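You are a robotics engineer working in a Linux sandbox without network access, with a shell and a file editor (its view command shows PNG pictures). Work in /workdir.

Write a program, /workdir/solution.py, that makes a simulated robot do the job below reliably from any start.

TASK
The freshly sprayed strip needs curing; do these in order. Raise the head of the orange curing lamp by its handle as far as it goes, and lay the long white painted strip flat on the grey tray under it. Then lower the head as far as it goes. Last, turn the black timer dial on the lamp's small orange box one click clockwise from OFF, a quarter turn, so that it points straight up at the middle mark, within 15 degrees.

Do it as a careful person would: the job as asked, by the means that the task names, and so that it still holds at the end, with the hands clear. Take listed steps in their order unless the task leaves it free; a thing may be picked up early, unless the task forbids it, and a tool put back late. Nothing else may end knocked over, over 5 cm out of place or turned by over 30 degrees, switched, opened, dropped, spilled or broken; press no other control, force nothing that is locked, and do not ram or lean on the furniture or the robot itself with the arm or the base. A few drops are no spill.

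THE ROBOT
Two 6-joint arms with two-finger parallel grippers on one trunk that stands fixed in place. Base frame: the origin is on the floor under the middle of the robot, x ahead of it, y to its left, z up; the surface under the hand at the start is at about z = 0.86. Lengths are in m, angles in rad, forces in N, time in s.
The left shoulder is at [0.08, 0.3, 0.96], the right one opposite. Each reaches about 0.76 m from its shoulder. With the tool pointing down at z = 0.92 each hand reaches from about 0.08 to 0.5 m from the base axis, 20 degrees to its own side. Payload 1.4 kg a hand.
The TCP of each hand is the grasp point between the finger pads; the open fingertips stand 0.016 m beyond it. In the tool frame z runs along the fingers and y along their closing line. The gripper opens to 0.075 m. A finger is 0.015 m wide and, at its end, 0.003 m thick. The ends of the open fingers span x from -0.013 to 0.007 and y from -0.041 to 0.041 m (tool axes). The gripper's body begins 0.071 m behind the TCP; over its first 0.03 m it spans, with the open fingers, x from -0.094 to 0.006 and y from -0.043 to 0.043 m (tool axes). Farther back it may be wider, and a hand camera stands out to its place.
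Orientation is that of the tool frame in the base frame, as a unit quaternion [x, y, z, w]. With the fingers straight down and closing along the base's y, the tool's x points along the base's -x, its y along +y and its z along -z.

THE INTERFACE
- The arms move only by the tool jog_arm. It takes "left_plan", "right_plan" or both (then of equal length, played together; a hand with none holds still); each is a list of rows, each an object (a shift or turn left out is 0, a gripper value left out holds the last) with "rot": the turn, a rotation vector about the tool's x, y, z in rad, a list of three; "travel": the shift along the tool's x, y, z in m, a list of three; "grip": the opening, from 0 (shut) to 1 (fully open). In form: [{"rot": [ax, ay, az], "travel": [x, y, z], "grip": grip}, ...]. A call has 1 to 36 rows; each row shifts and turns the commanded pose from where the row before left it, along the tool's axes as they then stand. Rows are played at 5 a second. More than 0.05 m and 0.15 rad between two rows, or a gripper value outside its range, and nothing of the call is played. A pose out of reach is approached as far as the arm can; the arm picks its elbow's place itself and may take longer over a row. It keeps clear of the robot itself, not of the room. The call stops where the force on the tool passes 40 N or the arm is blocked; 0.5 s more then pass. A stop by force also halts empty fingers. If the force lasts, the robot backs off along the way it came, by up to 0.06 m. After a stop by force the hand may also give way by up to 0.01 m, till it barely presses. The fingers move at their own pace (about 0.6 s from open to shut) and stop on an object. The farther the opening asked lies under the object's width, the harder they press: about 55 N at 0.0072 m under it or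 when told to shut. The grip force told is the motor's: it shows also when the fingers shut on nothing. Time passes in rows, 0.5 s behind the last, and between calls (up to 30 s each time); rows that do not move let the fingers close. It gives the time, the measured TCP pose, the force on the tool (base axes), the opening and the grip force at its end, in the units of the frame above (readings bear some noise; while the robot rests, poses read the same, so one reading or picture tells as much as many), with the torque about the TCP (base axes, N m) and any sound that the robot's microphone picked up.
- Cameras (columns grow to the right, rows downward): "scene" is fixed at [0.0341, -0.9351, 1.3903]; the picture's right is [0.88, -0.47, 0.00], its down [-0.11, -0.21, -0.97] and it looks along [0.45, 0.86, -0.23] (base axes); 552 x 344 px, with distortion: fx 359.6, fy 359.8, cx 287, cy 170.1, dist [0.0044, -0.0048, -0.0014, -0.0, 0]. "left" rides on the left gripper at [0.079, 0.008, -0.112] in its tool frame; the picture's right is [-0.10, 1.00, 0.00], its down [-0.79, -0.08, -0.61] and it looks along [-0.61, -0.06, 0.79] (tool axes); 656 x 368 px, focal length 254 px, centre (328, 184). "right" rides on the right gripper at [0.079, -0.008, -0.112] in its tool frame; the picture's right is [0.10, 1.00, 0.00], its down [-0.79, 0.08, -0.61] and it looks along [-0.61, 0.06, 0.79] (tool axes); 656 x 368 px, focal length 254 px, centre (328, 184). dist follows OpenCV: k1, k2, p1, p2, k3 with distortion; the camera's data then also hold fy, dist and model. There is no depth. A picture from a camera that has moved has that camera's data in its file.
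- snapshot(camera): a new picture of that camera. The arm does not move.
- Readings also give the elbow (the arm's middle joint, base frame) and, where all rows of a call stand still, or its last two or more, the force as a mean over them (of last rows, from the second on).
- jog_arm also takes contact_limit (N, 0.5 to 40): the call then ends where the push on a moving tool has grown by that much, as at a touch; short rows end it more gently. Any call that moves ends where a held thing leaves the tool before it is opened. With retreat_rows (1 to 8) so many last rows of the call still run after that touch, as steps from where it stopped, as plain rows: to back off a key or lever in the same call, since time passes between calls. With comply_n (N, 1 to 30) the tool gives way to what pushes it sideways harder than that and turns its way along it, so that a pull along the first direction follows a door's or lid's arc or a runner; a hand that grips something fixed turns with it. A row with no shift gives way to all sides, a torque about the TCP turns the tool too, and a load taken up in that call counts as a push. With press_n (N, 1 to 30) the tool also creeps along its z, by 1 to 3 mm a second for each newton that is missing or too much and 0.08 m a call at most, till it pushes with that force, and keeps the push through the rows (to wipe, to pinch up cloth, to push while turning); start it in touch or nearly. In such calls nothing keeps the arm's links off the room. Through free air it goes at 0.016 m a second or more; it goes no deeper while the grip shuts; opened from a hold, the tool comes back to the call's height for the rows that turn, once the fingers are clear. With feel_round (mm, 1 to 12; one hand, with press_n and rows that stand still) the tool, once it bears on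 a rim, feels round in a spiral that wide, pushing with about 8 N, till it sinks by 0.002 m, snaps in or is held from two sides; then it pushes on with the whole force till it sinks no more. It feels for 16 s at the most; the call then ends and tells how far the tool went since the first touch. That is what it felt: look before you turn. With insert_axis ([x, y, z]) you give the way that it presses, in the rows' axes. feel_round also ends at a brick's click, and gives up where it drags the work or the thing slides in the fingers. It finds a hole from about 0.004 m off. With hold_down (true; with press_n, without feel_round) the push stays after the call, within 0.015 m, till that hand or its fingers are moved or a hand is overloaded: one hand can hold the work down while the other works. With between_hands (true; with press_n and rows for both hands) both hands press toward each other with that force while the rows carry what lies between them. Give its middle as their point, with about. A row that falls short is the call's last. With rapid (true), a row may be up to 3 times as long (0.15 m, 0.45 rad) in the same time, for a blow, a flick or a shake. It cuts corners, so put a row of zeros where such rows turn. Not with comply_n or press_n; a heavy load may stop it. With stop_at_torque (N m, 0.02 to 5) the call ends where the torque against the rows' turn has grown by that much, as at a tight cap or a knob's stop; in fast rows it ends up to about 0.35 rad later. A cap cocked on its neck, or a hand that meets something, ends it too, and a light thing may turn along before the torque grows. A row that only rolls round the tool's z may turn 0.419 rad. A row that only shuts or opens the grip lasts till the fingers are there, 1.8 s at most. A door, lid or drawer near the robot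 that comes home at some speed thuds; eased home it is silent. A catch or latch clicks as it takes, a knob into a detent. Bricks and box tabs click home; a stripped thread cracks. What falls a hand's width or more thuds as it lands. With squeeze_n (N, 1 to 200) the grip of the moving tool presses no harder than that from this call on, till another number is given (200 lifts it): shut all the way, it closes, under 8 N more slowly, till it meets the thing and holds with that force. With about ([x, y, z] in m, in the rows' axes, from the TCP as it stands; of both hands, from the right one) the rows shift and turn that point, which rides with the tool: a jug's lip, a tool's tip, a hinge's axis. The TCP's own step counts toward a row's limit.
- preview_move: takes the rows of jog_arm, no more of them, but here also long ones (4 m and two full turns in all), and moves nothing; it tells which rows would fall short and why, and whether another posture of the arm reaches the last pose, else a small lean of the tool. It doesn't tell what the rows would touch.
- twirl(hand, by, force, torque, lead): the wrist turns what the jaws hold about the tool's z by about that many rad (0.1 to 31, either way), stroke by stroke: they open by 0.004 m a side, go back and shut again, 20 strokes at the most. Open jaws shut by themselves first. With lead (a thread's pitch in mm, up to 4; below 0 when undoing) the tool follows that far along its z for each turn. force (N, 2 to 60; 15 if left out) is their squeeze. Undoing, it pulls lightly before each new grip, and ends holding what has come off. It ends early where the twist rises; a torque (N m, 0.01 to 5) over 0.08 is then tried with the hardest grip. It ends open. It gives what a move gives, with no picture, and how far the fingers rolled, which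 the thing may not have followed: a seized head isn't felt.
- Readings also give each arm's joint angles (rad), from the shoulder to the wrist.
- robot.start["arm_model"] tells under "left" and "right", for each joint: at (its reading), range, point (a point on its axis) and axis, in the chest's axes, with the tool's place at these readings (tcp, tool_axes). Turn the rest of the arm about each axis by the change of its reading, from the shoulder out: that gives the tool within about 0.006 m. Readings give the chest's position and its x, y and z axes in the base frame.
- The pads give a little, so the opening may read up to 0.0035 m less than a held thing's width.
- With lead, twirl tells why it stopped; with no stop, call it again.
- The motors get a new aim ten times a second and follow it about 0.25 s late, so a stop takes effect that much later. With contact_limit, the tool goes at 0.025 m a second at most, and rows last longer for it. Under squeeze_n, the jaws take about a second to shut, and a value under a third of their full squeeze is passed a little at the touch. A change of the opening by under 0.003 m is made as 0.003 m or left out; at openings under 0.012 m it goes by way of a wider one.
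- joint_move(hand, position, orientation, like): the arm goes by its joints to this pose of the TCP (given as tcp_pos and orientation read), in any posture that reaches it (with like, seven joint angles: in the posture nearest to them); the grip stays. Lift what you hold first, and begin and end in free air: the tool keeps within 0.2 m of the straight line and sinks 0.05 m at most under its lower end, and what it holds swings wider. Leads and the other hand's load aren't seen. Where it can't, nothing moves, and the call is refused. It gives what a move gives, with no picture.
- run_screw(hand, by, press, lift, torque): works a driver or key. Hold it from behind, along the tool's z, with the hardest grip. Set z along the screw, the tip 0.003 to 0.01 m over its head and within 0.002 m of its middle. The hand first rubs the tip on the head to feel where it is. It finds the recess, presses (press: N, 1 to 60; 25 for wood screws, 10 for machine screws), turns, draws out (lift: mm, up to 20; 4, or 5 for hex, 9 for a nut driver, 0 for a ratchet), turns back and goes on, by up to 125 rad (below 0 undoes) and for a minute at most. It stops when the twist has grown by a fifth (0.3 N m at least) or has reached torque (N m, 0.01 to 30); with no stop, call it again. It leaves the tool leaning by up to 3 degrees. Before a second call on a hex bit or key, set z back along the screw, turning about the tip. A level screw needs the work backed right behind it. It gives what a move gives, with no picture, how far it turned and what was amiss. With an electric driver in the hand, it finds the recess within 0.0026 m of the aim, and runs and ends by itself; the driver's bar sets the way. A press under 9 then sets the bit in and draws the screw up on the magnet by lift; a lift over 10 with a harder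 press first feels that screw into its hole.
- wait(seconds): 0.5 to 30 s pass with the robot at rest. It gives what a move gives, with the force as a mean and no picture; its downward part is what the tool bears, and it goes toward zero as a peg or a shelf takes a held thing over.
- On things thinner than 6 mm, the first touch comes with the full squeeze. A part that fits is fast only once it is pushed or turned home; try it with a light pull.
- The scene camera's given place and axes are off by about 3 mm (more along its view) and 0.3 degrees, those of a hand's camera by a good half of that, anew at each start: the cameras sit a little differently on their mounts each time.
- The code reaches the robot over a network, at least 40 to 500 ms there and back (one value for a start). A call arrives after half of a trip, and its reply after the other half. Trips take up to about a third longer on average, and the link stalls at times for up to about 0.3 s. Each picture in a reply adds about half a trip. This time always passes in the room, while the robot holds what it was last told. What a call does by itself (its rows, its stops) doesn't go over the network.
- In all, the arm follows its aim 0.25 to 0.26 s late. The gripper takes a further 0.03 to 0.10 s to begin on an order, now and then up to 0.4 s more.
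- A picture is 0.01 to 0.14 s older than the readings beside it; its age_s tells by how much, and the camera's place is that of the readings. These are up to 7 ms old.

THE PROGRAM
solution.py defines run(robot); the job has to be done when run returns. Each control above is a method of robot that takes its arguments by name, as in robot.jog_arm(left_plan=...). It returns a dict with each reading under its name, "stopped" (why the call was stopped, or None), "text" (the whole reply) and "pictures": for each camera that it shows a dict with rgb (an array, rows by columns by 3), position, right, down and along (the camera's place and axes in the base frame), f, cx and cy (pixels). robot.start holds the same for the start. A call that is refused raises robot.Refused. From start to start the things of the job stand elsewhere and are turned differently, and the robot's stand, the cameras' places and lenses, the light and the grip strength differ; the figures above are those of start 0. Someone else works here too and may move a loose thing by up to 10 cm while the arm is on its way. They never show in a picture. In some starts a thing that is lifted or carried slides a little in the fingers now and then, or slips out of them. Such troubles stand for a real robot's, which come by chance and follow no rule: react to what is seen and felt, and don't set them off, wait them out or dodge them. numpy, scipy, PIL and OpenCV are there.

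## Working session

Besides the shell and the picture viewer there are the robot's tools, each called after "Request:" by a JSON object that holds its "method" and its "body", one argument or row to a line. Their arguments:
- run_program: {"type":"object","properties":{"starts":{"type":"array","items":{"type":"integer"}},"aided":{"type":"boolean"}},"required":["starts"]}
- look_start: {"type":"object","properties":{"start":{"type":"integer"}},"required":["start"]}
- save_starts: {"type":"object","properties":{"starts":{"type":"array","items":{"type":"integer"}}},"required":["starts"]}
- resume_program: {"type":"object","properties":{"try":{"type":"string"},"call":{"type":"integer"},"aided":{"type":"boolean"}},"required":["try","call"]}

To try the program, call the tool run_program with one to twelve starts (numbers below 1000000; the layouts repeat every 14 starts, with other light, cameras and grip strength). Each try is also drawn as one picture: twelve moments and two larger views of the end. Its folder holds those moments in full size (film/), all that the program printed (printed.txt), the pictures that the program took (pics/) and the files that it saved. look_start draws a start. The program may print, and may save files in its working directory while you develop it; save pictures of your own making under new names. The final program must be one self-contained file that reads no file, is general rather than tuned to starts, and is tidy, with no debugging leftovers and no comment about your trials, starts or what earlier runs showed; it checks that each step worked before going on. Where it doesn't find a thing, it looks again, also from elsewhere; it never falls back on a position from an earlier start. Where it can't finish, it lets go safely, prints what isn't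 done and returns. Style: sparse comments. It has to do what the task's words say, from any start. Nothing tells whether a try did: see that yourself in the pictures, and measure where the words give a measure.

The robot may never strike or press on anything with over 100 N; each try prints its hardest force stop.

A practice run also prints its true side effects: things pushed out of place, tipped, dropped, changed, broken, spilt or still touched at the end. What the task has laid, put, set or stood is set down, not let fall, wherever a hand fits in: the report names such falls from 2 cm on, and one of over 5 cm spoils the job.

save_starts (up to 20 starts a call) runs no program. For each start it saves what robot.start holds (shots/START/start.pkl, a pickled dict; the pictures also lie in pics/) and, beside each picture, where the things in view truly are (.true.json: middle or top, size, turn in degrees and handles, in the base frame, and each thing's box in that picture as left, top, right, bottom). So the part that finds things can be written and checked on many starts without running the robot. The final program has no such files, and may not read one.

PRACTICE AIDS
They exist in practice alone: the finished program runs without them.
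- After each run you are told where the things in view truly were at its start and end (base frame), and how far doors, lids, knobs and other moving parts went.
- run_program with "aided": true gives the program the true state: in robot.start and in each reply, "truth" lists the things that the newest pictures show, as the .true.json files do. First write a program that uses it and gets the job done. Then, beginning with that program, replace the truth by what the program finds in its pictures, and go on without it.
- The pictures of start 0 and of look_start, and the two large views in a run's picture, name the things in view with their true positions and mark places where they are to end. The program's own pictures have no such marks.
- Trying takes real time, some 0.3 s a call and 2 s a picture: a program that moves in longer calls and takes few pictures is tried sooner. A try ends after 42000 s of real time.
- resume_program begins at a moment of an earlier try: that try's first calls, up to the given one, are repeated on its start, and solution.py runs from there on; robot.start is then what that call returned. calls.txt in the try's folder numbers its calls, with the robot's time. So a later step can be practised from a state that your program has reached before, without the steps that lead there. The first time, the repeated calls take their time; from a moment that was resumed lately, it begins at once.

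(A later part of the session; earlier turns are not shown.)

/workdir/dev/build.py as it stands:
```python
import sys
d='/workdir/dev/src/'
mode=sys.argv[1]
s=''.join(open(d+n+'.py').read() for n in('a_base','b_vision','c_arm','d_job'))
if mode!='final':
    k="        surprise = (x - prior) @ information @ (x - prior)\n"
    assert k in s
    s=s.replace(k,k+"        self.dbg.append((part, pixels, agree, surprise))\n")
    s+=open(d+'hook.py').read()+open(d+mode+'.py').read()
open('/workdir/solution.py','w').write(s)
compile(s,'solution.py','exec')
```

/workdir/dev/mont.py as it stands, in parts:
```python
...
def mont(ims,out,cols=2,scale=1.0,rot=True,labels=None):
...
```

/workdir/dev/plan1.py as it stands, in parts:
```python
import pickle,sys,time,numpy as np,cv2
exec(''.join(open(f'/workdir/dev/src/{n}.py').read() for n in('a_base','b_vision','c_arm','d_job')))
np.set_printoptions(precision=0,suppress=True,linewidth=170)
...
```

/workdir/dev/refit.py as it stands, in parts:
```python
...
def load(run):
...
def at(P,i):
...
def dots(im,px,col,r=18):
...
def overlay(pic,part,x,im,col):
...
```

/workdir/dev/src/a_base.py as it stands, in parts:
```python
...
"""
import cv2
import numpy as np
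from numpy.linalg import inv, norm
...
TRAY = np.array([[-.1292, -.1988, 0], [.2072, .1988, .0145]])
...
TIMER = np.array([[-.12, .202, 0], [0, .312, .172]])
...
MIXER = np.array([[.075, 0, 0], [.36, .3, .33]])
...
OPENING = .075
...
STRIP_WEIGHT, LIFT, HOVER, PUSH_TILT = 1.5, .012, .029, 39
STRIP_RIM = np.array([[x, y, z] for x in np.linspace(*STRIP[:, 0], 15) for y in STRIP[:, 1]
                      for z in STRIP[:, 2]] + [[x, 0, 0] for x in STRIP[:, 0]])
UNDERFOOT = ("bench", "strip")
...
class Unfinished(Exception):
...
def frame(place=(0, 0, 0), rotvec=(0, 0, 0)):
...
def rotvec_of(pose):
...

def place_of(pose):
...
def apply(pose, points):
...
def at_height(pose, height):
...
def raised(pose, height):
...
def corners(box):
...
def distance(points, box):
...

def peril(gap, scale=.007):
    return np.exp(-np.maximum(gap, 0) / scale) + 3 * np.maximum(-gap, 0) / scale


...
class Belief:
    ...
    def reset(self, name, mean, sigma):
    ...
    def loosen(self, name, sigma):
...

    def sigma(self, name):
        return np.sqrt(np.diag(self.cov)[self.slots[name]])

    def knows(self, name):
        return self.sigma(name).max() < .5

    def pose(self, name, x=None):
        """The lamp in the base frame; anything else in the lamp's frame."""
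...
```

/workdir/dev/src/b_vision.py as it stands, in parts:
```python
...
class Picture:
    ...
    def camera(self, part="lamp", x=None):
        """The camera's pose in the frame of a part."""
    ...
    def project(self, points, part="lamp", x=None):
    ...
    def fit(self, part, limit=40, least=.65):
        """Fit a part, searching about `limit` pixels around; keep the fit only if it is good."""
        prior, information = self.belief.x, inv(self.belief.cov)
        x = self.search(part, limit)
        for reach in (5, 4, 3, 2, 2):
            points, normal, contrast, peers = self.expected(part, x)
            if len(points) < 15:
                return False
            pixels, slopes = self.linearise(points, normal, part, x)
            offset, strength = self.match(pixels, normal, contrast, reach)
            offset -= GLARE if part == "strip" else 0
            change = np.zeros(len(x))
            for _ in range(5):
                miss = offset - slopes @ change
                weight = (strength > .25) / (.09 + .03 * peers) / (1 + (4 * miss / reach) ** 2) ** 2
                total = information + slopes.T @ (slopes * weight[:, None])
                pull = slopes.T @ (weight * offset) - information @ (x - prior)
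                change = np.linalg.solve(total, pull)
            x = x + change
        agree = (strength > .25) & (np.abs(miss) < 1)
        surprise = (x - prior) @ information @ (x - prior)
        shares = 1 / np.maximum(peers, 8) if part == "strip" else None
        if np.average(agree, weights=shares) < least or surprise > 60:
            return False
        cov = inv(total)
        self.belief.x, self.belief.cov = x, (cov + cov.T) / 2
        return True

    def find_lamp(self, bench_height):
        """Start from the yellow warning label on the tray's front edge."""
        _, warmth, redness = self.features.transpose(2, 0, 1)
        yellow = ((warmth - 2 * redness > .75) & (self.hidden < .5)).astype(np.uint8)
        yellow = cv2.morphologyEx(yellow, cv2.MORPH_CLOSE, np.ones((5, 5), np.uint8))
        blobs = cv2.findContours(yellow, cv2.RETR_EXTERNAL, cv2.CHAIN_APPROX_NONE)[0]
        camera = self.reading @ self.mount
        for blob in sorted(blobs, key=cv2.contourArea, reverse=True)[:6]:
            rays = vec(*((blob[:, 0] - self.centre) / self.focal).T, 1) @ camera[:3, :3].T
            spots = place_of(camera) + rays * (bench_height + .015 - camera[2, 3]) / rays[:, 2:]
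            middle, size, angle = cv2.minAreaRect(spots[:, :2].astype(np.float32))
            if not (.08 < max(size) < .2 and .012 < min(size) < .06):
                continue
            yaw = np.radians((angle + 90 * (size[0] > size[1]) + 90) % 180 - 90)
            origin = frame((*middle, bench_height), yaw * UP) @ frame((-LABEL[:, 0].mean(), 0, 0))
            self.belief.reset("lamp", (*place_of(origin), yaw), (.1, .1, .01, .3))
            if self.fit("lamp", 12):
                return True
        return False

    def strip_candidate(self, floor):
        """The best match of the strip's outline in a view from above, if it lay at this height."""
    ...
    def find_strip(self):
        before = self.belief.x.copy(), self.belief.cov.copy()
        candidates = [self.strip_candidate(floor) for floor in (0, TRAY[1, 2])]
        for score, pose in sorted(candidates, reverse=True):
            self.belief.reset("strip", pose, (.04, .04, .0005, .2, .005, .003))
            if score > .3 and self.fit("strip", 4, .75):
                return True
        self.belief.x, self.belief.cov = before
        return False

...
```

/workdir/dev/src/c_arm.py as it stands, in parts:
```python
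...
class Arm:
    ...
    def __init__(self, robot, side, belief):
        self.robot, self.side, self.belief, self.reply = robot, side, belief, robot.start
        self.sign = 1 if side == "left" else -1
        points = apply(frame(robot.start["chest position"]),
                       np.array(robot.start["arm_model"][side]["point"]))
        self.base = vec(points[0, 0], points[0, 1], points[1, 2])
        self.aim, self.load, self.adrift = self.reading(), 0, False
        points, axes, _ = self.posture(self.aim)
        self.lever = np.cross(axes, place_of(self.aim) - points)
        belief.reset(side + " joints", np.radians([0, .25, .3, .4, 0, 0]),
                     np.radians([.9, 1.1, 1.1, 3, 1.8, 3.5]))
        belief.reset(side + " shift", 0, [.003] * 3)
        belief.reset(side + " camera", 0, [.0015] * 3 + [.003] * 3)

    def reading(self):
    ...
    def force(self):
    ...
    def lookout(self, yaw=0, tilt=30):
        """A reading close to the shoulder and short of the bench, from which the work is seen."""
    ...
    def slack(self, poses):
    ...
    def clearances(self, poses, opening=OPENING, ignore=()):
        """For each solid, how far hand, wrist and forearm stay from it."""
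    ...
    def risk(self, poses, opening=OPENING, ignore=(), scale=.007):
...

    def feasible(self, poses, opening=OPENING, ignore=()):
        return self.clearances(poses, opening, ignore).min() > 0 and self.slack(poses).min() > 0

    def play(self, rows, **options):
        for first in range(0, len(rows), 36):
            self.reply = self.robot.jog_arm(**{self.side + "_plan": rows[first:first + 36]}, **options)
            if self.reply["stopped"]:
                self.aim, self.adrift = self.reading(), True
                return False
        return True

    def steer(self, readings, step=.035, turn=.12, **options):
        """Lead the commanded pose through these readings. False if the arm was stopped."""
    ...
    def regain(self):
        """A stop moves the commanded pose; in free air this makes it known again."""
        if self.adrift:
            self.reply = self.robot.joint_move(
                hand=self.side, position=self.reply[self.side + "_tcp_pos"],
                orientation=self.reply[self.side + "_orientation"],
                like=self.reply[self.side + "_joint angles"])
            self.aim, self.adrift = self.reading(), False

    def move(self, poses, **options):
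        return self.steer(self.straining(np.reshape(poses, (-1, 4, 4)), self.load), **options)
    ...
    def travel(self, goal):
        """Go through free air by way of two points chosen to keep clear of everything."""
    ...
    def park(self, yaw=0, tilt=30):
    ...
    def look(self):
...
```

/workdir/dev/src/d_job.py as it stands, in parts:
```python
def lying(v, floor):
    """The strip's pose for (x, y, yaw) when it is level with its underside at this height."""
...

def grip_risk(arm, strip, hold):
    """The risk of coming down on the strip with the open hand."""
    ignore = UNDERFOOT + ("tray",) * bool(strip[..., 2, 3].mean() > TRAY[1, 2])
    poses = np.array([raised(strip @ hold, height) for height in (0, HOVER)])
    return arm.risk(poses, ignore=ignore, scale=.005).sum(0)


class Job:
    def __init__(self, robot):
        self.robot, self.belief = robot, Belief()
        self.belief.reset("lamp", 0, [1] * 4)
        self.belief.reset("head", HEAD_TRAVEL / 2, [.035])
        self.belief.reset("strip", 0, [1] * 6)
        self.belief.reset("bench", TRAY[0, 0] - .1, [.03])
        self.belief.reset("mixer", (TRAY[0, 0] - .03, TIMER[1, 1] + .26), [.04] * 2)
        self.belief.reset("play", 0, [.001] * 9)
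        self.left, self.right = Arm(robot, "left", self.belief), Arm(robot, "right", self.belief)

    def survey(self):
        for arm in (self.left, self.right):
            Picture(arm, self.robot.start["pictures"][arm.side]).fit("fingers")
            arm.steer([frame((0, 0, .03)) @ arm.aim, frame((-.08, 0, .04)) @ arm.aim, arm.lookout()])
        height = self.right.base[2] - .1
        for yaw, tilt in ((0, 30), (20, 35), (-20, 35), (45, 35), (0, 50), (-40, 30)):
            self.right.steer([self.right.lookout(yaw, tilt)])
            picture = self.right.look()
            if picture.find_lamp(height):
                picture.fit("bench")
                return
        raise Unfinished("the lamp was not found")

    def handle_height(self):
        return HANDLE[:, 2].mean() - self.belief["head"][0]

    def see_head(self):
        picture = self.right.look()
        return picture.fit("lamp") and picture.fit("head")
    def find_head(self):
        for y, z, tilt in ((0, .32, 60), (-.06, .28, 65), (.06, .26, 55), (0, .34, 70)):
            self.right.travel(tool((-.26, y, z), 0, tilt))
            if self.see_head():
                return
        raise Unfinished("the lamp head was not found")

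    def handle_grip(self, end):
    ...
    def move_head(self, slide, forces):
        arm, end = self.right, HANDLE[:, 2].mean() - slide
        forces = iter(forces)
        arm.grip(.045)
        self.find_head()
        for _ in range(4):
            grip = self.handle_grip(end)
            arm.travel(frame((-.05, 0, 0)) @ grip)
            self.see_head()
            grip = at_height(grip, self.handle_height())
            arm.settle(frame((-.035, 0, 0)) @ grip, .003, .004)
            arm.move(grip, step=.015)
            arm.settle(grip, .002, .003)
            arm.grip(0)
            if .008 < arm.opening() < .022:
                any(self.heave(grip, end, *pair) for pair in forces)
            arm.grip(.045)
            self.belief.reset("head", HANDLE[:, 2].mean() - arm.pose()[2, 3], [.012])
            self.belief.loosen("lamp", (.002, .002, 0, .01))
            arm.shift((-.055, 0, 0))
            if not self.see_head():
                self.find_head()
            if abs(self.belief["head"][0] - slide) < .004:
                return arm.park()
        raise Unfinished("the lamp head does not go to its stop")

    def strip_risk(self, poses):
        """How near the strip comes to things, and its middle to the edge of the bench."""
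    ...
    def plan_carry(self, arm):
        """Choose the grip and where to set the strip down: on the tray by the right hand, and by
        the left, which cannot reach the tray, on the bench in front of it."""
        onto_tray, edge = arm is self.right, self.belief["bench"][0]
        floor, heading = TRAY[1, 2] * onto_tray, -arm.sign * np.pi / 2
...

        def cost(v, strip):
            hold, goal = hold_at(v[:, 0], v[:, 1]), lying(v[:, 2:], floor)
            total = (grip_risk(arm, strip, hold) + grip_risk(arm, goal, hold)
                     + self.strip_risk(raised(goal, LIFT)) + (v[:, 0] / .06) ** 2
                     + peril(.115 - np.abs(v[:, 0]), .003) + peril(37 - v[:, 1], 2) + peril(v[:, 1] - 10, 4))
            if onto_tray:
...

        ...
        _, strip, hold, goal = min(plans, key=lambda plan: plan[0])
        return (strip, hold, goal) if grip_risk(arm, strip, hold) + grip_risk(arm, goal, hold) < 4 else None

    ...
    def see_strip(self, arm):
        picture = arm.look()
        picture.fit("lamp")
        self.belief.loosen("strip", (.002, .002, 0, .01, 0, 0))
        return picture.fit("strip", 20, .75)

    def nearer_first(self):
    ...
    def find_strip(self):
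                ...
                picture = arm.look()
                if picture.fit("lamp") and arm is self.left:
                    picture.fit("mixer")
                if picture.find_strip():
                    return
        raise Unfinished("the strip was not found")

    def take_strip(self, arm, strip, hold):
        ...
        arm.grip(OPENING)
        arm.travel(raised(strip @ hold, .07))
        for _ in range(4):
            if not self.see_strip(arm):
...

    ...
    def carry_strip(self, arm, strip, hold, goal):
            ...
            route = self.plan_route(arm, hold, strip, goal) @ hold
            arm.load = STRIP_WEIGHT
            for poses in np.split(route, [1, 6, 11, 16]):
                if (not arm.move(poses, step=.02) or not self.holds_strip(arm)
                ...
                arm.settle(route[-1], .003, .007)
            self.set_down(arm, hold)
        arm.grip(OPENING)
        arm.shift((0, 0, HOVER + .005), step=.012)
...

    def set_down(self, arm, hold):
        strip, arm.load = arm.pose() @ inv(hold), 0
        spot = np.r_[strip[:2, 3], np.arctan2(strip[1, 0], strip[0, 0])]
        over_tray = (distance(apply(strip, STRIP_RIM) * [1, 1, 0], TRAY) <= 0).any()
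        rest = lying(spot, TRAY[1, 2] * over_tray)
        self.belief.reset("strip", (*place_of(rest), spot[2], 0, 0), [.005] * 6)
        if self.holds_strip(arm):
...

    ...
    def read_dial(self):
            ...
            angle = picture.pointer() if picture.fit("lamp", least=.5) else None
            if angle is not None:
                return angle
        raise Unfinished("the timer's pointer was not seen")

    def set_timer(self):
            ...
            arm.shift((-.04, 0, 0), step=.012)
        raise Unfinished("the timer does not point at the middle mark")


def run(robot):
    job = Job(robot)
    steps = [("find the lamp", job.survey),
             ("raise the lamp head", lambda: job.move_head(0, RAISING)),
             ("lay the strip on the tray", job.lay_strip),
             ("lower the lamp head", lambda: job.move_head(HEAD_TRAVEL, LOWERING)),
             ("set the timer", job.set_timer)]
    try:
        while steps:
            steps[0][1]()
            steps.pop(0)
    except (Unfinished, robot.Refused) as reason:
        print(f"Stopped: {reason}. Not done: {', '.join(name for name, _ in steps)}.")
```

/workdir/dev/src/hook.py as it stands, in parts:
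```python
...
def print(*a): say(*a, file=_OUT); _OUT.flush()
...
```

```bash
cd /workdir/dev && cat > t4.py <<'E'
from refit import *
P=load('013_start11');ims=[]
j0,_,_=at(P,7);x0=j0.belief.x.copy()
for i in (7,9,11,13,15,17,19,21):
    j,arm,pic=at(P,i);b=j.belief;b.x=x0.copy();b.cov=j0.belief.cov.copy()
    im=P[i]['pic']['rgb'].copy();overlay(pic,'strip',b.x,im,(255,0,0))
    c0=pic.camera('strip')
    b.loosen("play", [.0]*3+[.03]*3+[.015]*3)
    r=pic.fit('strip',40,.5)
    c1=pic.camera('strip')
    q=np.array(arm.reply['left_joint angles'])
    print(i,r,pic.dbg[-1][2].mean(),'prior',place_of(c0)*1000,'free-prior',(place_of(c1)-place_of(c0))*1000,'rot',np.degrees(rotvec_of(c1@inv(c0))),np.degrees(q),np.degrees(q[1]+q[3]+q[4]))
    overlay(pic,'strip',b.x,im,(0,200,0))
    for box in (TIMER,MIXER+[-.177,.59,0]):
        c=corners(box)
        for a in range(8):
            for k in (1,2,4):
                if not a&k: 
                    pts=np.linspace(c[a],c[a|k],60);ok=apply(inv(pic.camera()),pts)[:,2]>.03;dots(im,pic.project(pts[ok]),(0,255,255),8)
    ims.append(im)
mont(ims[:4],'/workdir/m.png',cols=2)
E
python3 t4.py
```

```text
7 True 1.0 prior [-180.4    9.1  127.7] free-prior [-2.7  5.2 -8.9] rot [ 0.7  2.3 -0.1] [ 11.3  57.5   0.   29.4  59.4 101.8  23.7] 146.33342087641225
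9 True 1.0 prior [-221.4   23.5  134.5] free-prior [-2.1  3.  -1. ] rot [0.1 0.1 0.1] [ 11.9  38.1   0.   62.2  44.1 102.3  23.4] 144.44266015248053
11 True 1.0 prior [-222.8   24.3  133. ] free-prior [-1.4  2.2 -1.1] rot [ 0.   0.2 -0. ] [ 12.   37.8   0.   63.1  43.8 102.3  23.2] 144.6718432705329
13 True 1.0 prior [-224.5   23.9  135. ] free-prior [ 0.9  2.1 -1.3] rot [ 0.2  0.3 -0. ] [ 12.1  37.7   0.   62.9  44.3 102.3  23.4] 144.90102638858522
15 True 1.0 prior [-222.7   23.4  131.9] free-prior [ 0.2  2.7 -1.1] rot [0.  0.2 0. ] [ 12.1  38.1   0.   62.8  44.  102.5  23.4] 144.9010263885852
17 True 1.0 prior [-222.7   25.2  132.3] free-prior [-0.3  2.5 -0.7] rot [ 0.1  0.2 -0. ] [ 11.9  37.9   0.   63.1  43.8 102.3  23.1] 144.72913905004594
19 True 1.0 prior [-224.2   23.8  134.9] free-prior [-0.8  2.5 -1. ] rot [0.1 0.2 0. ] [ 12.1  37.8   0.   62.7  44.4 102.3  23.3] 144.9010263885852
21 True 1.0 prior [-223.5   26.1  133.2] free-prior [-1.7  2.4 -0.7] rot [0.1 0.1 0.1] [ 11.8  37.6   0.   63.2  43.9 102.1  23.2] 144.67184327053286
```

View /workdir/m.png

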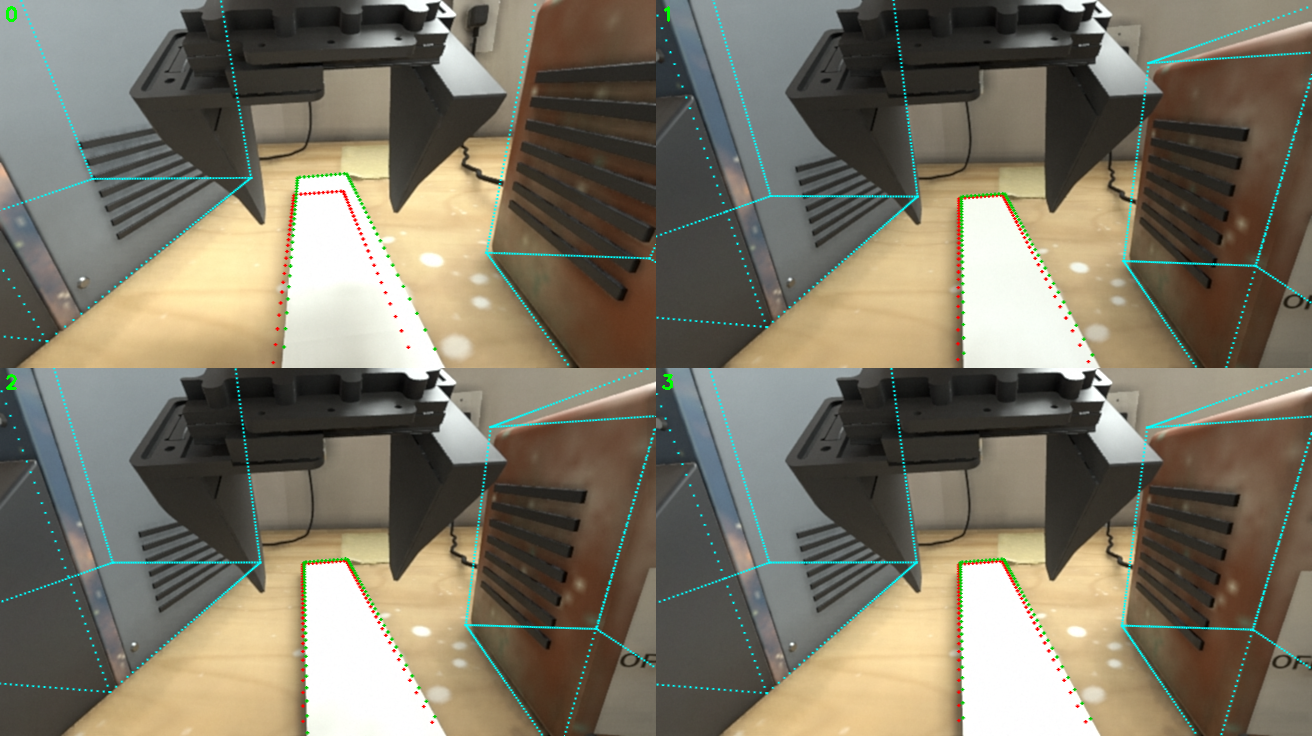

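```bash
cd /workdir/dev && grep -n "pic " ../runs/012_start2/dev.txt | sed -n 14,50p | cut -c1-120; cat > t5.py <<'E'
from refit import *
P=load('012_start2');ims=[]
j0,_,_=at(P,16);x0=j0.belief.x.copy()
for i in range(11,min(len(P),30)):
    if P[i]['side']!='right': continue
    j,arm,pic=at(P,i);b=j.belief;b.x=x0.copy();b.cov=j0.belief.cov.copy();b.reset('strip',0,[1]*6)
    c0=pic.camera()
    b.loosen("play", [.0]*3+[.03]*3+[.015]*3)
    r=pic.fit('lamp',40,.4)
    c1=pic.camera()
    q=np.array(arm.reply['right_joint angles'])
    if hasattr(pic,'dbg'): print(i,r,'%.2f'%pic.dbg[-1][2].mean(),len(pic.dbg[-1][2]),'free-prior',(place_of(c1)-place_of(c0))*1000,'rot',np.degrees(rotvec_of(c1@inv(c0))),np.degrees(q),arm.force())
E
python3 t5.py
```

```text
41:    pic 7 lamp OK q0.95 n78 s5 [ 691.3 -168.   859.5] [0.3]
42:    pic 7 strip OK q1.00 n52 s1 [-89.7 427.1   9.8] [-10.3   0.    0.1]
50:    pic 8 lamp OK q0.98 n47 s3 [ 691.4 -168.3  859.7] [0.3]
51:    pic 8 strip OK q1.00 n58 s0 [-90.1 427.3   9.9] [-10.2   0.    0.2]
57:    pic 9 lamp OK q0.98 n46 s2 [ 691.3 -168.5  859.7] [0.3]
58:    pic 9 strip OK q1.00 n58 s0 [-90.4 427.4   9.9] [-10.2   0.    0.2]
88:    pic 10 lamp OK q0.90 n206 s1 [ 690.9 -168.5  859.7] [0.2]
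89:    pic 10 strip OK q1.00 n82 s0 [-207.2  131.5    9.4] [-89.6  -0.1  -0. ]
97:    pic 11 lamp OK q0.79 n33 s2 [ 690.9 -168.2  859.9] [0.2]
98:    pic 11 strip OK q1.00 n56 s0 [-206.9  132.1    9.5] [-89.5  -0.1   0. ]
102:    pic 12 lamp OK q0.81 n36 s0 [ 690.8 -168.3  860. ] [0.2]
103:    pic 12 strip OK q0.97 n62 s1 [-206.5  132.7    9.3] [-89.5  -0.1   0.1]
105:    pic 13 lamp OK q0.75 n36 s0 [ 690.9 -168.3  859.9] [0.2]
106:    pic 13 strip OK q1.00 n62 s0 [-206.5  132.7    9.2] [-89.5  -0.2   0.1]
134:    pic 14 lamp OK q0.90 n172 s0 [ 690.9 -168.3  860. ] [0.2]
135:    pic 14 strip OK q1.00 n59 s0 [-90.6 -13.7  23.9] [65.8  0.1  0. ]
140:    pic 15 lamp OK q0.94 n189 s9 [ 691.2 -168.3  859.8] [0.2]
141:    pic 15 strip OK q1.00 n66 s0 [-91.  -14.1  23.9] [65.6  0.2 -0. ]
156:    pic 16 lamp OK q0.91 n169 s3 [ 691.2 -168.5  859.8] [0.2]
157:    pic 16 strip OK q1.00 n63 s0 [ -1.2 -47.1  24. ] [73.7  0.1  0. ]
165:    pic 17 lamp FAIL q0.16 n126 s2 [ 691.2 -168.5  859.8] [0.2]
166:    pic 17 strip FAIL q0.49 n74 s30 [ -1.2 -47.1  24. ] [73.7  0.1  0. ]
172:    pic 18 lamp OK q0.93 n188 s1 [ 691.2 -168.6  859.8] [0.2]
173:    pic 18 strip OK q1.00 n57 s0 [ -1.5 -48.   24. ] [73.8  0.1 -0. ]
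181:    pic 19 lamp OK q0.87 n91 s11 [ 691.  -168.8  859.7] [0.2]
182:    pic 19 strip OK q1.00 n73 s2 [ -1.7 -46.1  24.3] [73.4  0.1 -0. ]
190:    pic 20 lamp OK q0.85 n73 s8 [ 691.  -169.   859.7] [0.1]
191:    pic 20 strip OK q1.00 n70 s1 [  0.3 -45.7  24.1] [73.6  0.1 -0. ]
199:    pic 21 lamp OK q0.73 n125 s5 [ 690.9 -169.2  859.7] [0.1]
200:    pic 21 strip OK q0.96 n57 s1 [ -1.3 -46.   24.1] [73.5  0.1  0. ]
222:    pic 22 lamp OK q0.90 n199 s2 [ 690.9 -169.2  859.7] [0.1]
223:    pic 22 strip OK q1.00 n61 s0 [ -0.9 -46.8  24. ] [73.8  0.1  0. ]
231:    pic 23 lamp FAIL q0.21 n121 s1 [ 690.9 -169.2  859.7] [0.1]
232:    pic 23 strip FAIL q0.49 n73 s28 [ -0.9 -46.8  24. ] [73.8  0.1  0. ]
238:    pic 24 lamp OK q0.94 n189 s1 [ 690.8 -169.2  859.7] [0.1]
239:    pic 24 strip OK q1.00 n62 s0 [ -0.4 -46.   24. ] [73.8  0.1  0. ]
247:    pic 25 lamp OK q0.87 n82 s4 [ 690.8 -169.3  859.7] [0.1]
11 True 1.00 33 free-prior [-3.8 -3.3 -2.1] rot [ 0.5 -0.4 -0.6] [ 22.9  37.7   0.   60.7  65.8  60.4 -59.7] [-6.5 -2.1 -2.8]
12 True 0.89 37 free-prior [-0.6 -0.7  1.3] rot [-0.5 -0.1  0.2] [ 23.1  39.    0.   69.3  57.1  59.6 -60.5] [-0.2 -0.1  1.6]
13 True 0.78 37 free-prior [-0.5 -1.4  2. ] rot [-0.6  0.   0.5] [ 23.1  39.    0.   69.3  57.1  59.6 -60.5] [-0.2 -0.1  1.6]
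14 True 0.75 208 free-prior [-0.4  0.4 -1. ] rot [ 0.  -0.2 -0. ] [ 14.8 -21.3   0.  101.5  70.2  97.   12.7] [-0.3 -1.6 -2. ]
15 True 0.79 229 free-prior [-1.  -0.4  0.3] rot [0. 0. 0.] [ 19.8  16.8   0.   95.6  29.2 102.4  19.1] [-4.7 -3.3 -0.7]
16 True 0.88 207 free-prior [-0.8  1.4 -0.9] rot [-0.  -0.2  0.2] [ 15.7 -20.6   0.  100.   71.1  97.8  13.5] [1.8 0.9 3.5]
17 True 0.92 120 free-prior [-2.9  2.5 -6. ] rot [ 0.   1.6 -0.1] [ -5.8  61.3   0.   19.7  79.9  59.5 -55.1] [-7.7  1.1 -0.6]
18 True 0.93 190 free-prior [-0.4  0.4 -1.8] rot [ 0.  -0.3  0.1] [ 48.1  -8.2   0.  101.3  74.2 117.   60.9] [0.6 1.9 0.8]
19 True 0.85 92 free-prior [2.  4.  1.9] rot [-0.3  0.1  0.3] [ -5.9  53.4   0.   42.   65.9  59.4 -55.2] [-12.4   3.3  -3.2]
20 True 0.85 74 free-prior [1.5 5.1 0.2] rot [-0.2  0.1  0.2] [ -7.1  68.    0.   14.9  82.7  57.6 -61.3] [-1.3  0.4  1.5]
21 True 0.92 128 free-prior [0.8 6.8 1. ] rot [-0.3  0.1 -0.1] [-15.   63.1   0.   23.9  86.9  54.8 -79.9] [ 9.8 -3.2  0.2]
22 True 0.88 197 free-prior [-1.1  0.9 -0.9] rot [ 0.  -0.2 -0.1] [ 15.1 -20.5   0.  100.5  71.2  97.2  13.3] [-0.5 -1.6 -2. ]
23 True 0.93 112 free-prior [-1.4  4.4 -5. ] rot [0.  1.5 0.2] [ -6.4  59.5   0.   24.   78.8  59.1 -56.8] [-10.    2.9  -2.9]
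24 True 0.92 192 free-prior [-0.   0.5 -1.8] rot [ 0.  -0.3  0.2] [ 46.8 -10.6   0.  102.   75.1 116.4  58.5] [0.2 2.9 2. ]
25 True 0.81 83 free-prior [5.1 4.2 1. ] rot [-0.1  0.2  0.3] [ -6.4  55.4   0.   38.3  69.4  59.1 -57.1] [-9.5  2.4 -1.9]
26 True 0.88 77 free-prior [-0.8  5.3  0.1] rot [-0.2  0.   0.1] [ -7.5  68.    0.   14.1  83.3  57.5 -62.4] [ 0.4 -0.6 -0.2]
27 True 0.67 97 free-prior [ 3.6  7.5 -1.1] rot [-0.2 -0.1  0. ] [-14.3  66.2   0.   19.   86.4  53.7 -77.6] [ 5.8 -1.2 -1.7]
28 True 0.86 102 free-prior [-0.8  8.5  4.1] rot [-0.2  0.2 -0.7] [-27.4  62.9   0.   28.8  88.5  49.9 -86.7] [-23.   17.2   3.8]
29 True 0.82 85 free-prior [-1.5  6.7  4.8] rot [-0.3  0.2 -0.8] [-27.2  63.8   0.   27.1  88.4  50.2 -84.8] [-26.3  20.1   2.5]
```

```bash
cd /workdir/dev && python3 - <<'E'
import re
def sub(f,a,b):
    p='src/'+f+'.py';s=open(p).read();assert s.count(a)==1,(f,a,s.count(a));open(p,'w').write(s.replace(a,b))
sub('c_arm','''            if self.reply["stopped"]:
''','''            if self.reply["stopped"] or "out of reach" in self.reply["text"]:
''')
sub('c_arm','''    def feasible(self, poses, opening=OPENING, ignore=()):
        return self.clearances(poses, opening, ignore).min() > 0 and self.slack(poses).min() > 0

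''','')
sub('c_arm','''        if self.adrift:
            self.reply = self.robot.joint_move(
                hand=self.side, position=self.reply[self.side + "_tcp_pos"],
                orientation=self.reply[self.side + "_orientation"],
                like=self.reply[self.side + "_joint angles"])
            self.aim, self.adrift = self.reading(), False
''','''        if self.adrift:
            with suppress(self.robot.Refused):
                self.reply = self.robot.joint_move(
                    hand=self.side, position=self.reply[self.side + "_tcp_pos"],
                    orientation=self.reply[self.side + "_orientation"],
                    like=self.reply[self.side + "_joint angles"])
                self.aim, self.adrift = self.reading(), False
''')
sub('a_base','import cv2\n','from contextlib import suppress\n\nimport cv2\n')
sub('b_vision','''        shares = 1 / np.maximum(peers, 8) if part == "strip" else None
        if np.average(agree, weights=shares) < least or surprise > 60:''','''        shares = 1 / np.maximum(peers, 8) if part in ("strip", "mixer") else None
        if np.average(agree, weights=shares) < least or surprise > 30:''')
sub('d_job','''def grip_risk(arm, strip, hold):
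    """The risk of coming down on the strip with the open hand."""
    ignore = UNDERFOOT + ("tray",) * bool(strip[..., 2, 3].mean() > TRAY[1, 2])
    poses = np.array([raised(strip @ hold, height) for height in (0, HOVER)])
    return arm.risk(poses, ignore=ignore, scale=.005).sum(0)
''','''def approach(grip):
    """Where the hand looks from, where it hovers, and the grip itself."""
    return np.array([raised(grip, HOVER) @ frame((0, 0, -.045)), raised(grip, HOVER), grip])


def grip_risk(arm, strip, hold):
    """The risk of coming down on the strip with the open hand."""
    ignore = UNDERFOOT + ("tray",) * bool(strip[..., 2, 3].mean() > TRAY[1, 2])
    return arm.risk(approach(strip @ hold), ignore=ignore, scale=.005).sum(0)
''')
sub('d_job','''                     + self.strip_risk(raised(goal, LIFT)) + (v[:, 0] / .06) ** 2
''','''                     + 5 * peril(arm.slack(raised(strip @ hold, HOVER)), .009)
                     + self.strip_risk(raised(goal, LIFT)) + (v[:, 0] / .06) ** 2
''')
sub('d_job','''        picture = arm.look()
        picture.fit("lamp")
        self.belief.loosen("strip", (.002, .002, 0, .01, 0, 0))
        return picture.fit("strip", 20, .75)
''','''        self.belief.loosen("strip", (.012, .012, 0, .08, 0, 0))
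        for _ in range(2):
            picture = arm.look()
            picture.fit("lamp")
            if picture.fit("strip", 20, .85):
                if arm is self.left:
                    picture.fit("mixer")
                return True
            arm.play([{}])
        return False
''')
sub('d_job','''        arm.travel(raised(strip @ hold, .07))
''','''        arm.travel(approach(strip @ hold)[0])
''')
E
python3 plan1.py
```

```text
0.64 -0.22 l [-89. 457. -40.] off 7 tilt 30 goal [-206.  142.  -89.] grip clr 15 slack 73 route: hand 14 slack 27 strip 10 edge 24 1.6 1.3s
           r [-206.  142.   91.] off -11 tilt 34 goal [-97.   8.  82.] grip clr 35 slack 114 route: hand 18 slack 34 strip 12 edge 34 1.0 1.3s
0.59 -0.22 l [-105.  460.    3.] off -6 tilt 27 goal [-203.  105.  -90.] grip clr 68 slack 145 route: hand 12 slack 39 strip 14 edge 24 1.4 1.1s
           r [-203.  105.   90.] off -13 tilt 34 goal [-97.   6.  83.] grip clr 32 slack 124 route: hand 18 slack 71 strip 12 edge 37 1.0 1.1s
0.69 -0.17 l [-90. 427. -10.] off -14 tilt 32 goal [-208.  133.  -89.] grip clr 53 slack 67 route: hand 13 slack 28 strip 7 edge 26 1.4 1.1s
           r [-208.  133.   91.] off -42 tilt 35 goal [-104.   16.   73.] grip clr 36 slack 69 route: hand 18 slack 21 strip 12 edge 32 0.9 1.1s
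0.64 -0.17 l [-108.  473.   33.] off -6 tilt 28 goal [-203.  107.  -90.] grip clr 54 slack 97 route: hand 13 slack 37 strip 13 edge 24 1.1 0.9s
           r [-203.  107.   90.] off -16 tilt 33 goal [-96.   6.  83.] grip clr 32 slack 108 route: hand 18 slack 31 strip 12 edge 37 0.9 0.9s
0.69 -0.22 l [-138.  460.   15.] off -16 tilt 33 goal [-211.  156.  -88.] grip clr 70 slack 110 route: hand 12 slack 23 strip 14 edge 24 1.1 0.9s
           r [-211.  156.   92.] off -37 tilt 35 goal [-105.   19.   71.] grip clr 39 slack 75 route: hand 18 slack 22 strip 12 edge 29 0.8 0.9s
0.64 -0.22 l [-22. 454.  17.] off -20 tilt 32 goal [-204.  111.  -89.] grip clr 65 slack 47 route: hand 13 slack 31 strip 15 edge 26 1.2 1.2s
           r [-204.  111.   91.] off -11 tilt 34 goal [-97.   7.  82.] grip clr 34 slack 110 route: hand 18 slack 34 strip 12 edge 36 1.0 1.1s
0.69 -0.22 l [-47. 471.  -6.] off -28 tilt 34 goal [-210.  143.  -88.] grip clr 50 slack 49 route: hand 12 slack 24 strip 12 edge 27 1.2 1.0s
           r [-210.  143.   92.] off -37 tilt 35 goal [-105.   19.   72.] grip clr 38 slack 77 route: hand 18 slack 22 strip 12 edge 30 0.8 1.1s
0.59 -0.17 l [-90. 444.  35.] off -3 tilt 26 goal [-201.   87.  -90.] grip clr 59 slack 112 route: hand 13 slack 50 strip 14 edge 25 1.4 1.0s
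           r [-201.   87.   90.] off -11 tilt 33 goal [-95.   5.  84.] grip clr 30 slack 130 route: hand 18 slack 73 strip 12 edge 39 0.9 1.1s
0.69 -0.22 l [ -3. 435.  13.] off -67 tilt 35 goal [-208.  103.  -89.] grip clr 38 slack 33 route: hand 12 slack 27 strip 12 edge 27 1.3 0.9s
           r [-208.  103.   91.] off -36 tilt 35 goal [-105.   19.   71.] grip clr 37 slack 80 route: hand 18 slack 22 strip 12 edge 32 1.1 0.9s
0.69 -0.22 l [-60. 374.   6.] off -97 tilt 33 goal [-213.   91.  -88.] grip clr 10 slack 93 route: hand 10 slack 38 strip 6 edge 23 1.2 0.9s
           r [-213.   91.   92.] off -36 tilt 35 goal [-105.   19.   71.] grip clr 40 slack 82 route: hand 18 slack 22 strip 12 edge 27 1.0 1.2s
0.69 -0.22 l [ 60. 440.  13.] off -113 tilt 37 goal [-207.   57.  -89.] grip clr 32 slack 23 route: hand 11 slack 19 strip 12 edge 25 1.6 1.2s
           r [-207.   57.   91.] off -37 tilt 35 goal [-105.   20.   72.] grip clr 36 slack 75 route: hand 18 slack 22 strip 12 edge 33 1.1 1.0s
0.69 -0.22 l [ 90. 440.  13.] off -119 tilt 40 goal [-212.   94.  -87.] grip clr 30 slack 14 route: hand 17 slack 11 strip 11 edge 27 1.5 1.3s
           r [-212.   94.   93.] off -36 tilt 35 goal [-105.   19.   71.] grip clr 39 slack 80 route: hand 18 slack 22 strip 12 edge 28 1.1 1.3s
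0.69 -0.17 l [-200.  460.   15.] off -13 tilt 31 goal [-208.  135.  -89.] grip clr 75 slack 165 route: hand 16 slack 27 strip 7 edge 26 1.4 1.1s
           r [-208.  135.   91.] off -43 tilt 35 goal [-104.   16.   73.] grip clr 36 slack 69 route: hand 18 slack 21 strip 12 edge 32 1.0 1.1s
0.69 -0.17 l [-215.  300.  -90.] off -17 tilt 32 goal [-208.  130.  -89.] grip clr 20 slack 86 route: hand 18 slack 28 strip 25 edge 25 1.5 1.2s
           r [-208.  130.   91.] off -42 tilt 35 goal [-104.   16.   73.] grip clr 36 slack 70 route: hand 18 slack 21 strip 12 edge 32 1.1 1.2s
```

```bash
cd /workdir/dev && python3 - <<'E'
def sub(f,a,b):
    p='src/'+f+'.py';s=open(p).read();assert s.count(a)==1,(f,a,s.count(a));open(p,'w').write(s.replace(a,b))
sub('d_job','''def grip_risk(arm, strip, hold):
    """The risk of coming down on the strip with the open hand."""
    ignore = UNDERFOOT + ("tray",) * bool(strip[..., 2, 3].mean() > TRAY[1, 2])
    return arm.risk(approach(strip @ hold), ignore=ignore, scale=.005).sum(0)
''','''def grip_risk(arm, strip, hold, stages=3):
    """The risk of the open hand's last stages on its way to the strip."""
    ignore = UNDERFOOT + ("tray",) * bool(strip[..., 2, 3].mean() > TRAY[1, 2])
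    return arm.risk(approach(strip @ hold)[-stages:], ignore=ignore, scale=.005).sum(0)
''')
sub('d_job','''(grip_risk(arm, strip, hold) + grip_risk(arm, goal, hold)
''','''(grip_risk(arm, strip, hold) + grip_risk(arm, goal, hold, 2)
''')
sub('d_job','''grip_risk(arm, goal, hold) < 4''','''grip_risk(arm, goal, hold, 2) < 4''')
# lamp search
sub('d_job','''        self.belief.reset("bench", TRAY[0, 0] - .1, [.03])
        self.belief.reset("mixer", (TRAY[0, 0] - .03, TIMER[1, 1] + .26), [.04] * 2)
        self.belief.reset("play", 0, [.001] * 9)
''','''        self.belief.reset("play", 0, [.001] * 9)
        self.forget_surroundings()
''')
sub('d_job','''    def survey(self):
''','''    def forget_surroundings(self):
        self.belief.reset("bench", TRAY[0, 0] - .1, [.03])
        self.belief.reset("mixer", (TRAY[0, 0] - .03, TIMER[1, 1] + .26), [.04] * 2)

    def survey(self):
''')
sub('d_job','''arm.lookout()])
        height = self.right.base[2] - .1
        for yaw, tilt in ((0, 30), (20, 35), (-20, 35), (45, 35), (0, 50), (-40, 30)):
            self.right.steer([self.right.lookout(yaw, tilt)])
            picture = self.right.look()
            if picture.find_lamp(height):
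                picture.fit("bench")
                return
''','''arm.lookout()])
        self.find_lamp()

    def find_lamp(self):
        arm = self.right
        if self.belief.knows("lamp"):
            arm.park()
        for yaw, tilt in ((0, 30), (20, 35), (-20, 35), (45, 35), (0, 50), (-40, 30)):
            arm.steer([arm.lookout(yaw, tilt)])
            picture = arm.look()
            if picture.find_lamp(arm.base[2] - .1):
                self.forget_surroundings()
                picture.fit("bench")
                return
''')
sub('d_job','''            if self.see_head():
                return
        raise''','''            if self.see_head():
                return
            self.find_lamp()
        raise''')
sub('d_job','''            self.see_head()
            grip = at_height(grip, self.handle_height())
''','''            if not self.see_head():
                self.find_head()
                arm.travel(frame((-.05, 0, 0)) @ grip)
            grip = at_height(grip, self.handle_height())
''')
sub('d_job','''                if picture.fit("lamp") and arm is self.left:
                    picture.fit("mixer")
                if picture.find_strip():
''','''                if not picture.fit("lamp") and yaw == 0:
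                    self.find_lamp()
                if arm is self.left:
                    picture.fit("mixer")
                if picture.find_strip():
''')
sub('d_job','''            if angle is not None:
                return angle
''','''            if angle is not None:
                return angle
            self.find_lamp()
''')
sub('b_vision','''        camera = self.reading @ self.mount
        for blob''','''        camera, before = self.reading @ self.mount, self.belief.saved()
        for blob''')
sub('b_vision','''            if self.fit("lamp", 12):
                return True
        return False
''','''            if self.fit("lamp", 12):
                return True
        self.belief.x, self.belief.cov = before
        return False
''')
sub('b_vision','''        before = self.belief.x.copy(), self.belief.cov.copy()
''','''        before = self.belief.saved()
''')
sub('b_vision','''            self.belief.reset("strip", pose, (.04, .04, .0005, .2, .005, .003))
''','''            self.belief.reset("strip", pose, (.04, .04, .0005, .2, .005, .003))
            if pose[2] < TRAY[1, 2] and tray_gap(self.belief.pose("strip")) < .005:
                self.belief.loosen("strip", (0, 0, .006, 0, .15, .05))
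''')
sub('a_base','''    def sigma(self, name):
        return np.sqrt(np.diag(self.cov)[self.slots[name]])

    def knows(self, name):
        return self.sigma(name).max() < .5
''','''    def saved(self):
        return self.x.copy(), self.cov.copy()

    def knows(self, name):
        return np.diag(self.cov)[self.slots[name]].max() < .25
''')
sub('a_base','''def peril(gap''','''def tray_gap(strip):
    """How far the strip is from the tray, seen from above."""
    return distance(apply(strip, STRIP_RIM) * [1, 1, 0], TRAY).min()


def peril(gap''')
# carrying
sub('d_job','''            arm.load = STRIP_WEIGHT
''','''            arm.hold, arm.load = hold, STRIP_WEIGHT
''')
sub('d_job','''            self.set_down(arm, hold)
''','''            self.set_down(arm)
''')
sub('d_job','''    def set_down(self, arm, hold):
        strip, arm.load = arm.pose() @ inv(hold), 0
        spot = np.r_[strip[:2, 3], np.arctan2(strip[1, 0], strip[0, 0])]
        over_tray = (distance(apply(strip, STRIP_RIM) * [1, 1, 0], TRAY) <= 0).any()
        rest = lying(spot, TRAY[1, 2] * over_tray)
''','''    def set_down(self, arm):
        hold, arm.hold, arm.load = arm.hold, None, 0
        strip = arm.pose() @ inv(hold)
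        spot = np.r_[strip[:2, 3], np.arctan2(strip[1, 0], strip[0, 0])]
        rest = lying(spot, TRAY[1, 2] * (tray_gap(strip) <= 0))
''')
sub('c_arm','''        self.aim, self.load, self.adrift = self.reading(), 0, False
''','''        self.aim, self.adrift, self.hold, self.load = self.reading(), False, None, 0
''')
sub('d_job','''        raise Unfinished("the timer does not point at the middle mark")
''','''        raise Unfinished("the timer does not point at the middle mark")

    def let_go(self):
        for arm in (self.left, self.right):
            with suppress(self.robot.Refused):
                if arm.hold is not None:
                    self.set_down(arm)
                arm.grip(OPENING)
                arm.steer([arm.aim @ frame((0, 0, -.04))], step=.012)
                if self.belief.knows("lamp"):
                    arm.park()
''')
sub('d_job','''    except (Unfinished, robot.Refused) as reason:
''','''    except (Unfinished, robot.Refused, np.linalg.LinAlgError) as reason:
        job.let_go()
''')
E
grep -n "sigma(" src/*.py; python3 plan1.py | head -8; python3 build.py x4
```

```text
0.64 -0.22 l [-89. 457. -40.] off 7 tilt 29 goal [-205.  140.  -89.] grip clr 15 slack 71 route: hand 14 slack 24 strip 10 edge 24 1.6 1.3s
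           r [-205.  140.   91.] off -6 tilt 31 goal [-91.   3.  87.] grip clr 35 slack 107 route: hand 18 slack 17 strip 12 edge 35 0.9 1.2s
0.59 -0.22 l [-105.  460.    3.] off -6 tilt 27 goal [-202.  104.  -90.] grip clr 67 slack 143 route: hand 12 slack 36 strip 12 edge 24 1.4 1.1s
           r [-202.  104.   90.] off -5 tilt 29 goal [-48.   1.  89.] grip clr 32 slack 119 route: hand 18 slack 21 strip 12 edge 38 0.9 1.2s
0.69 -0.17 l [-90. 427. -10.] off -13 tilt 31 goal [-206.  129.  -89.] grip clr 53 slack 65 route: hand 14 slack 23 strip 8 edge 26 1.5 1.3s
           r [-206.  129.   91.] off -40 tilt 35 goal [-104.   12.   76.] grip clr 35 slack 68 route: hand 18 slack 11 strip 12 edge 34 1.0 1.3s
0.64 -0.17 l [-108.  473.   33.] off -6 tilt 27 goal [-203.  105.  -90.] grip clr 54 slack 94 route: hand 12 slack 34 strip 13 edge 25 1.4 1.1s
           r [-203.  105.   90.] off -10 tilt 31 goal [-91.   2.  87.] grip clr 32 slack 103 route: hand 18 slack 17 strip 12 edge 37 1.1 1.2s
```

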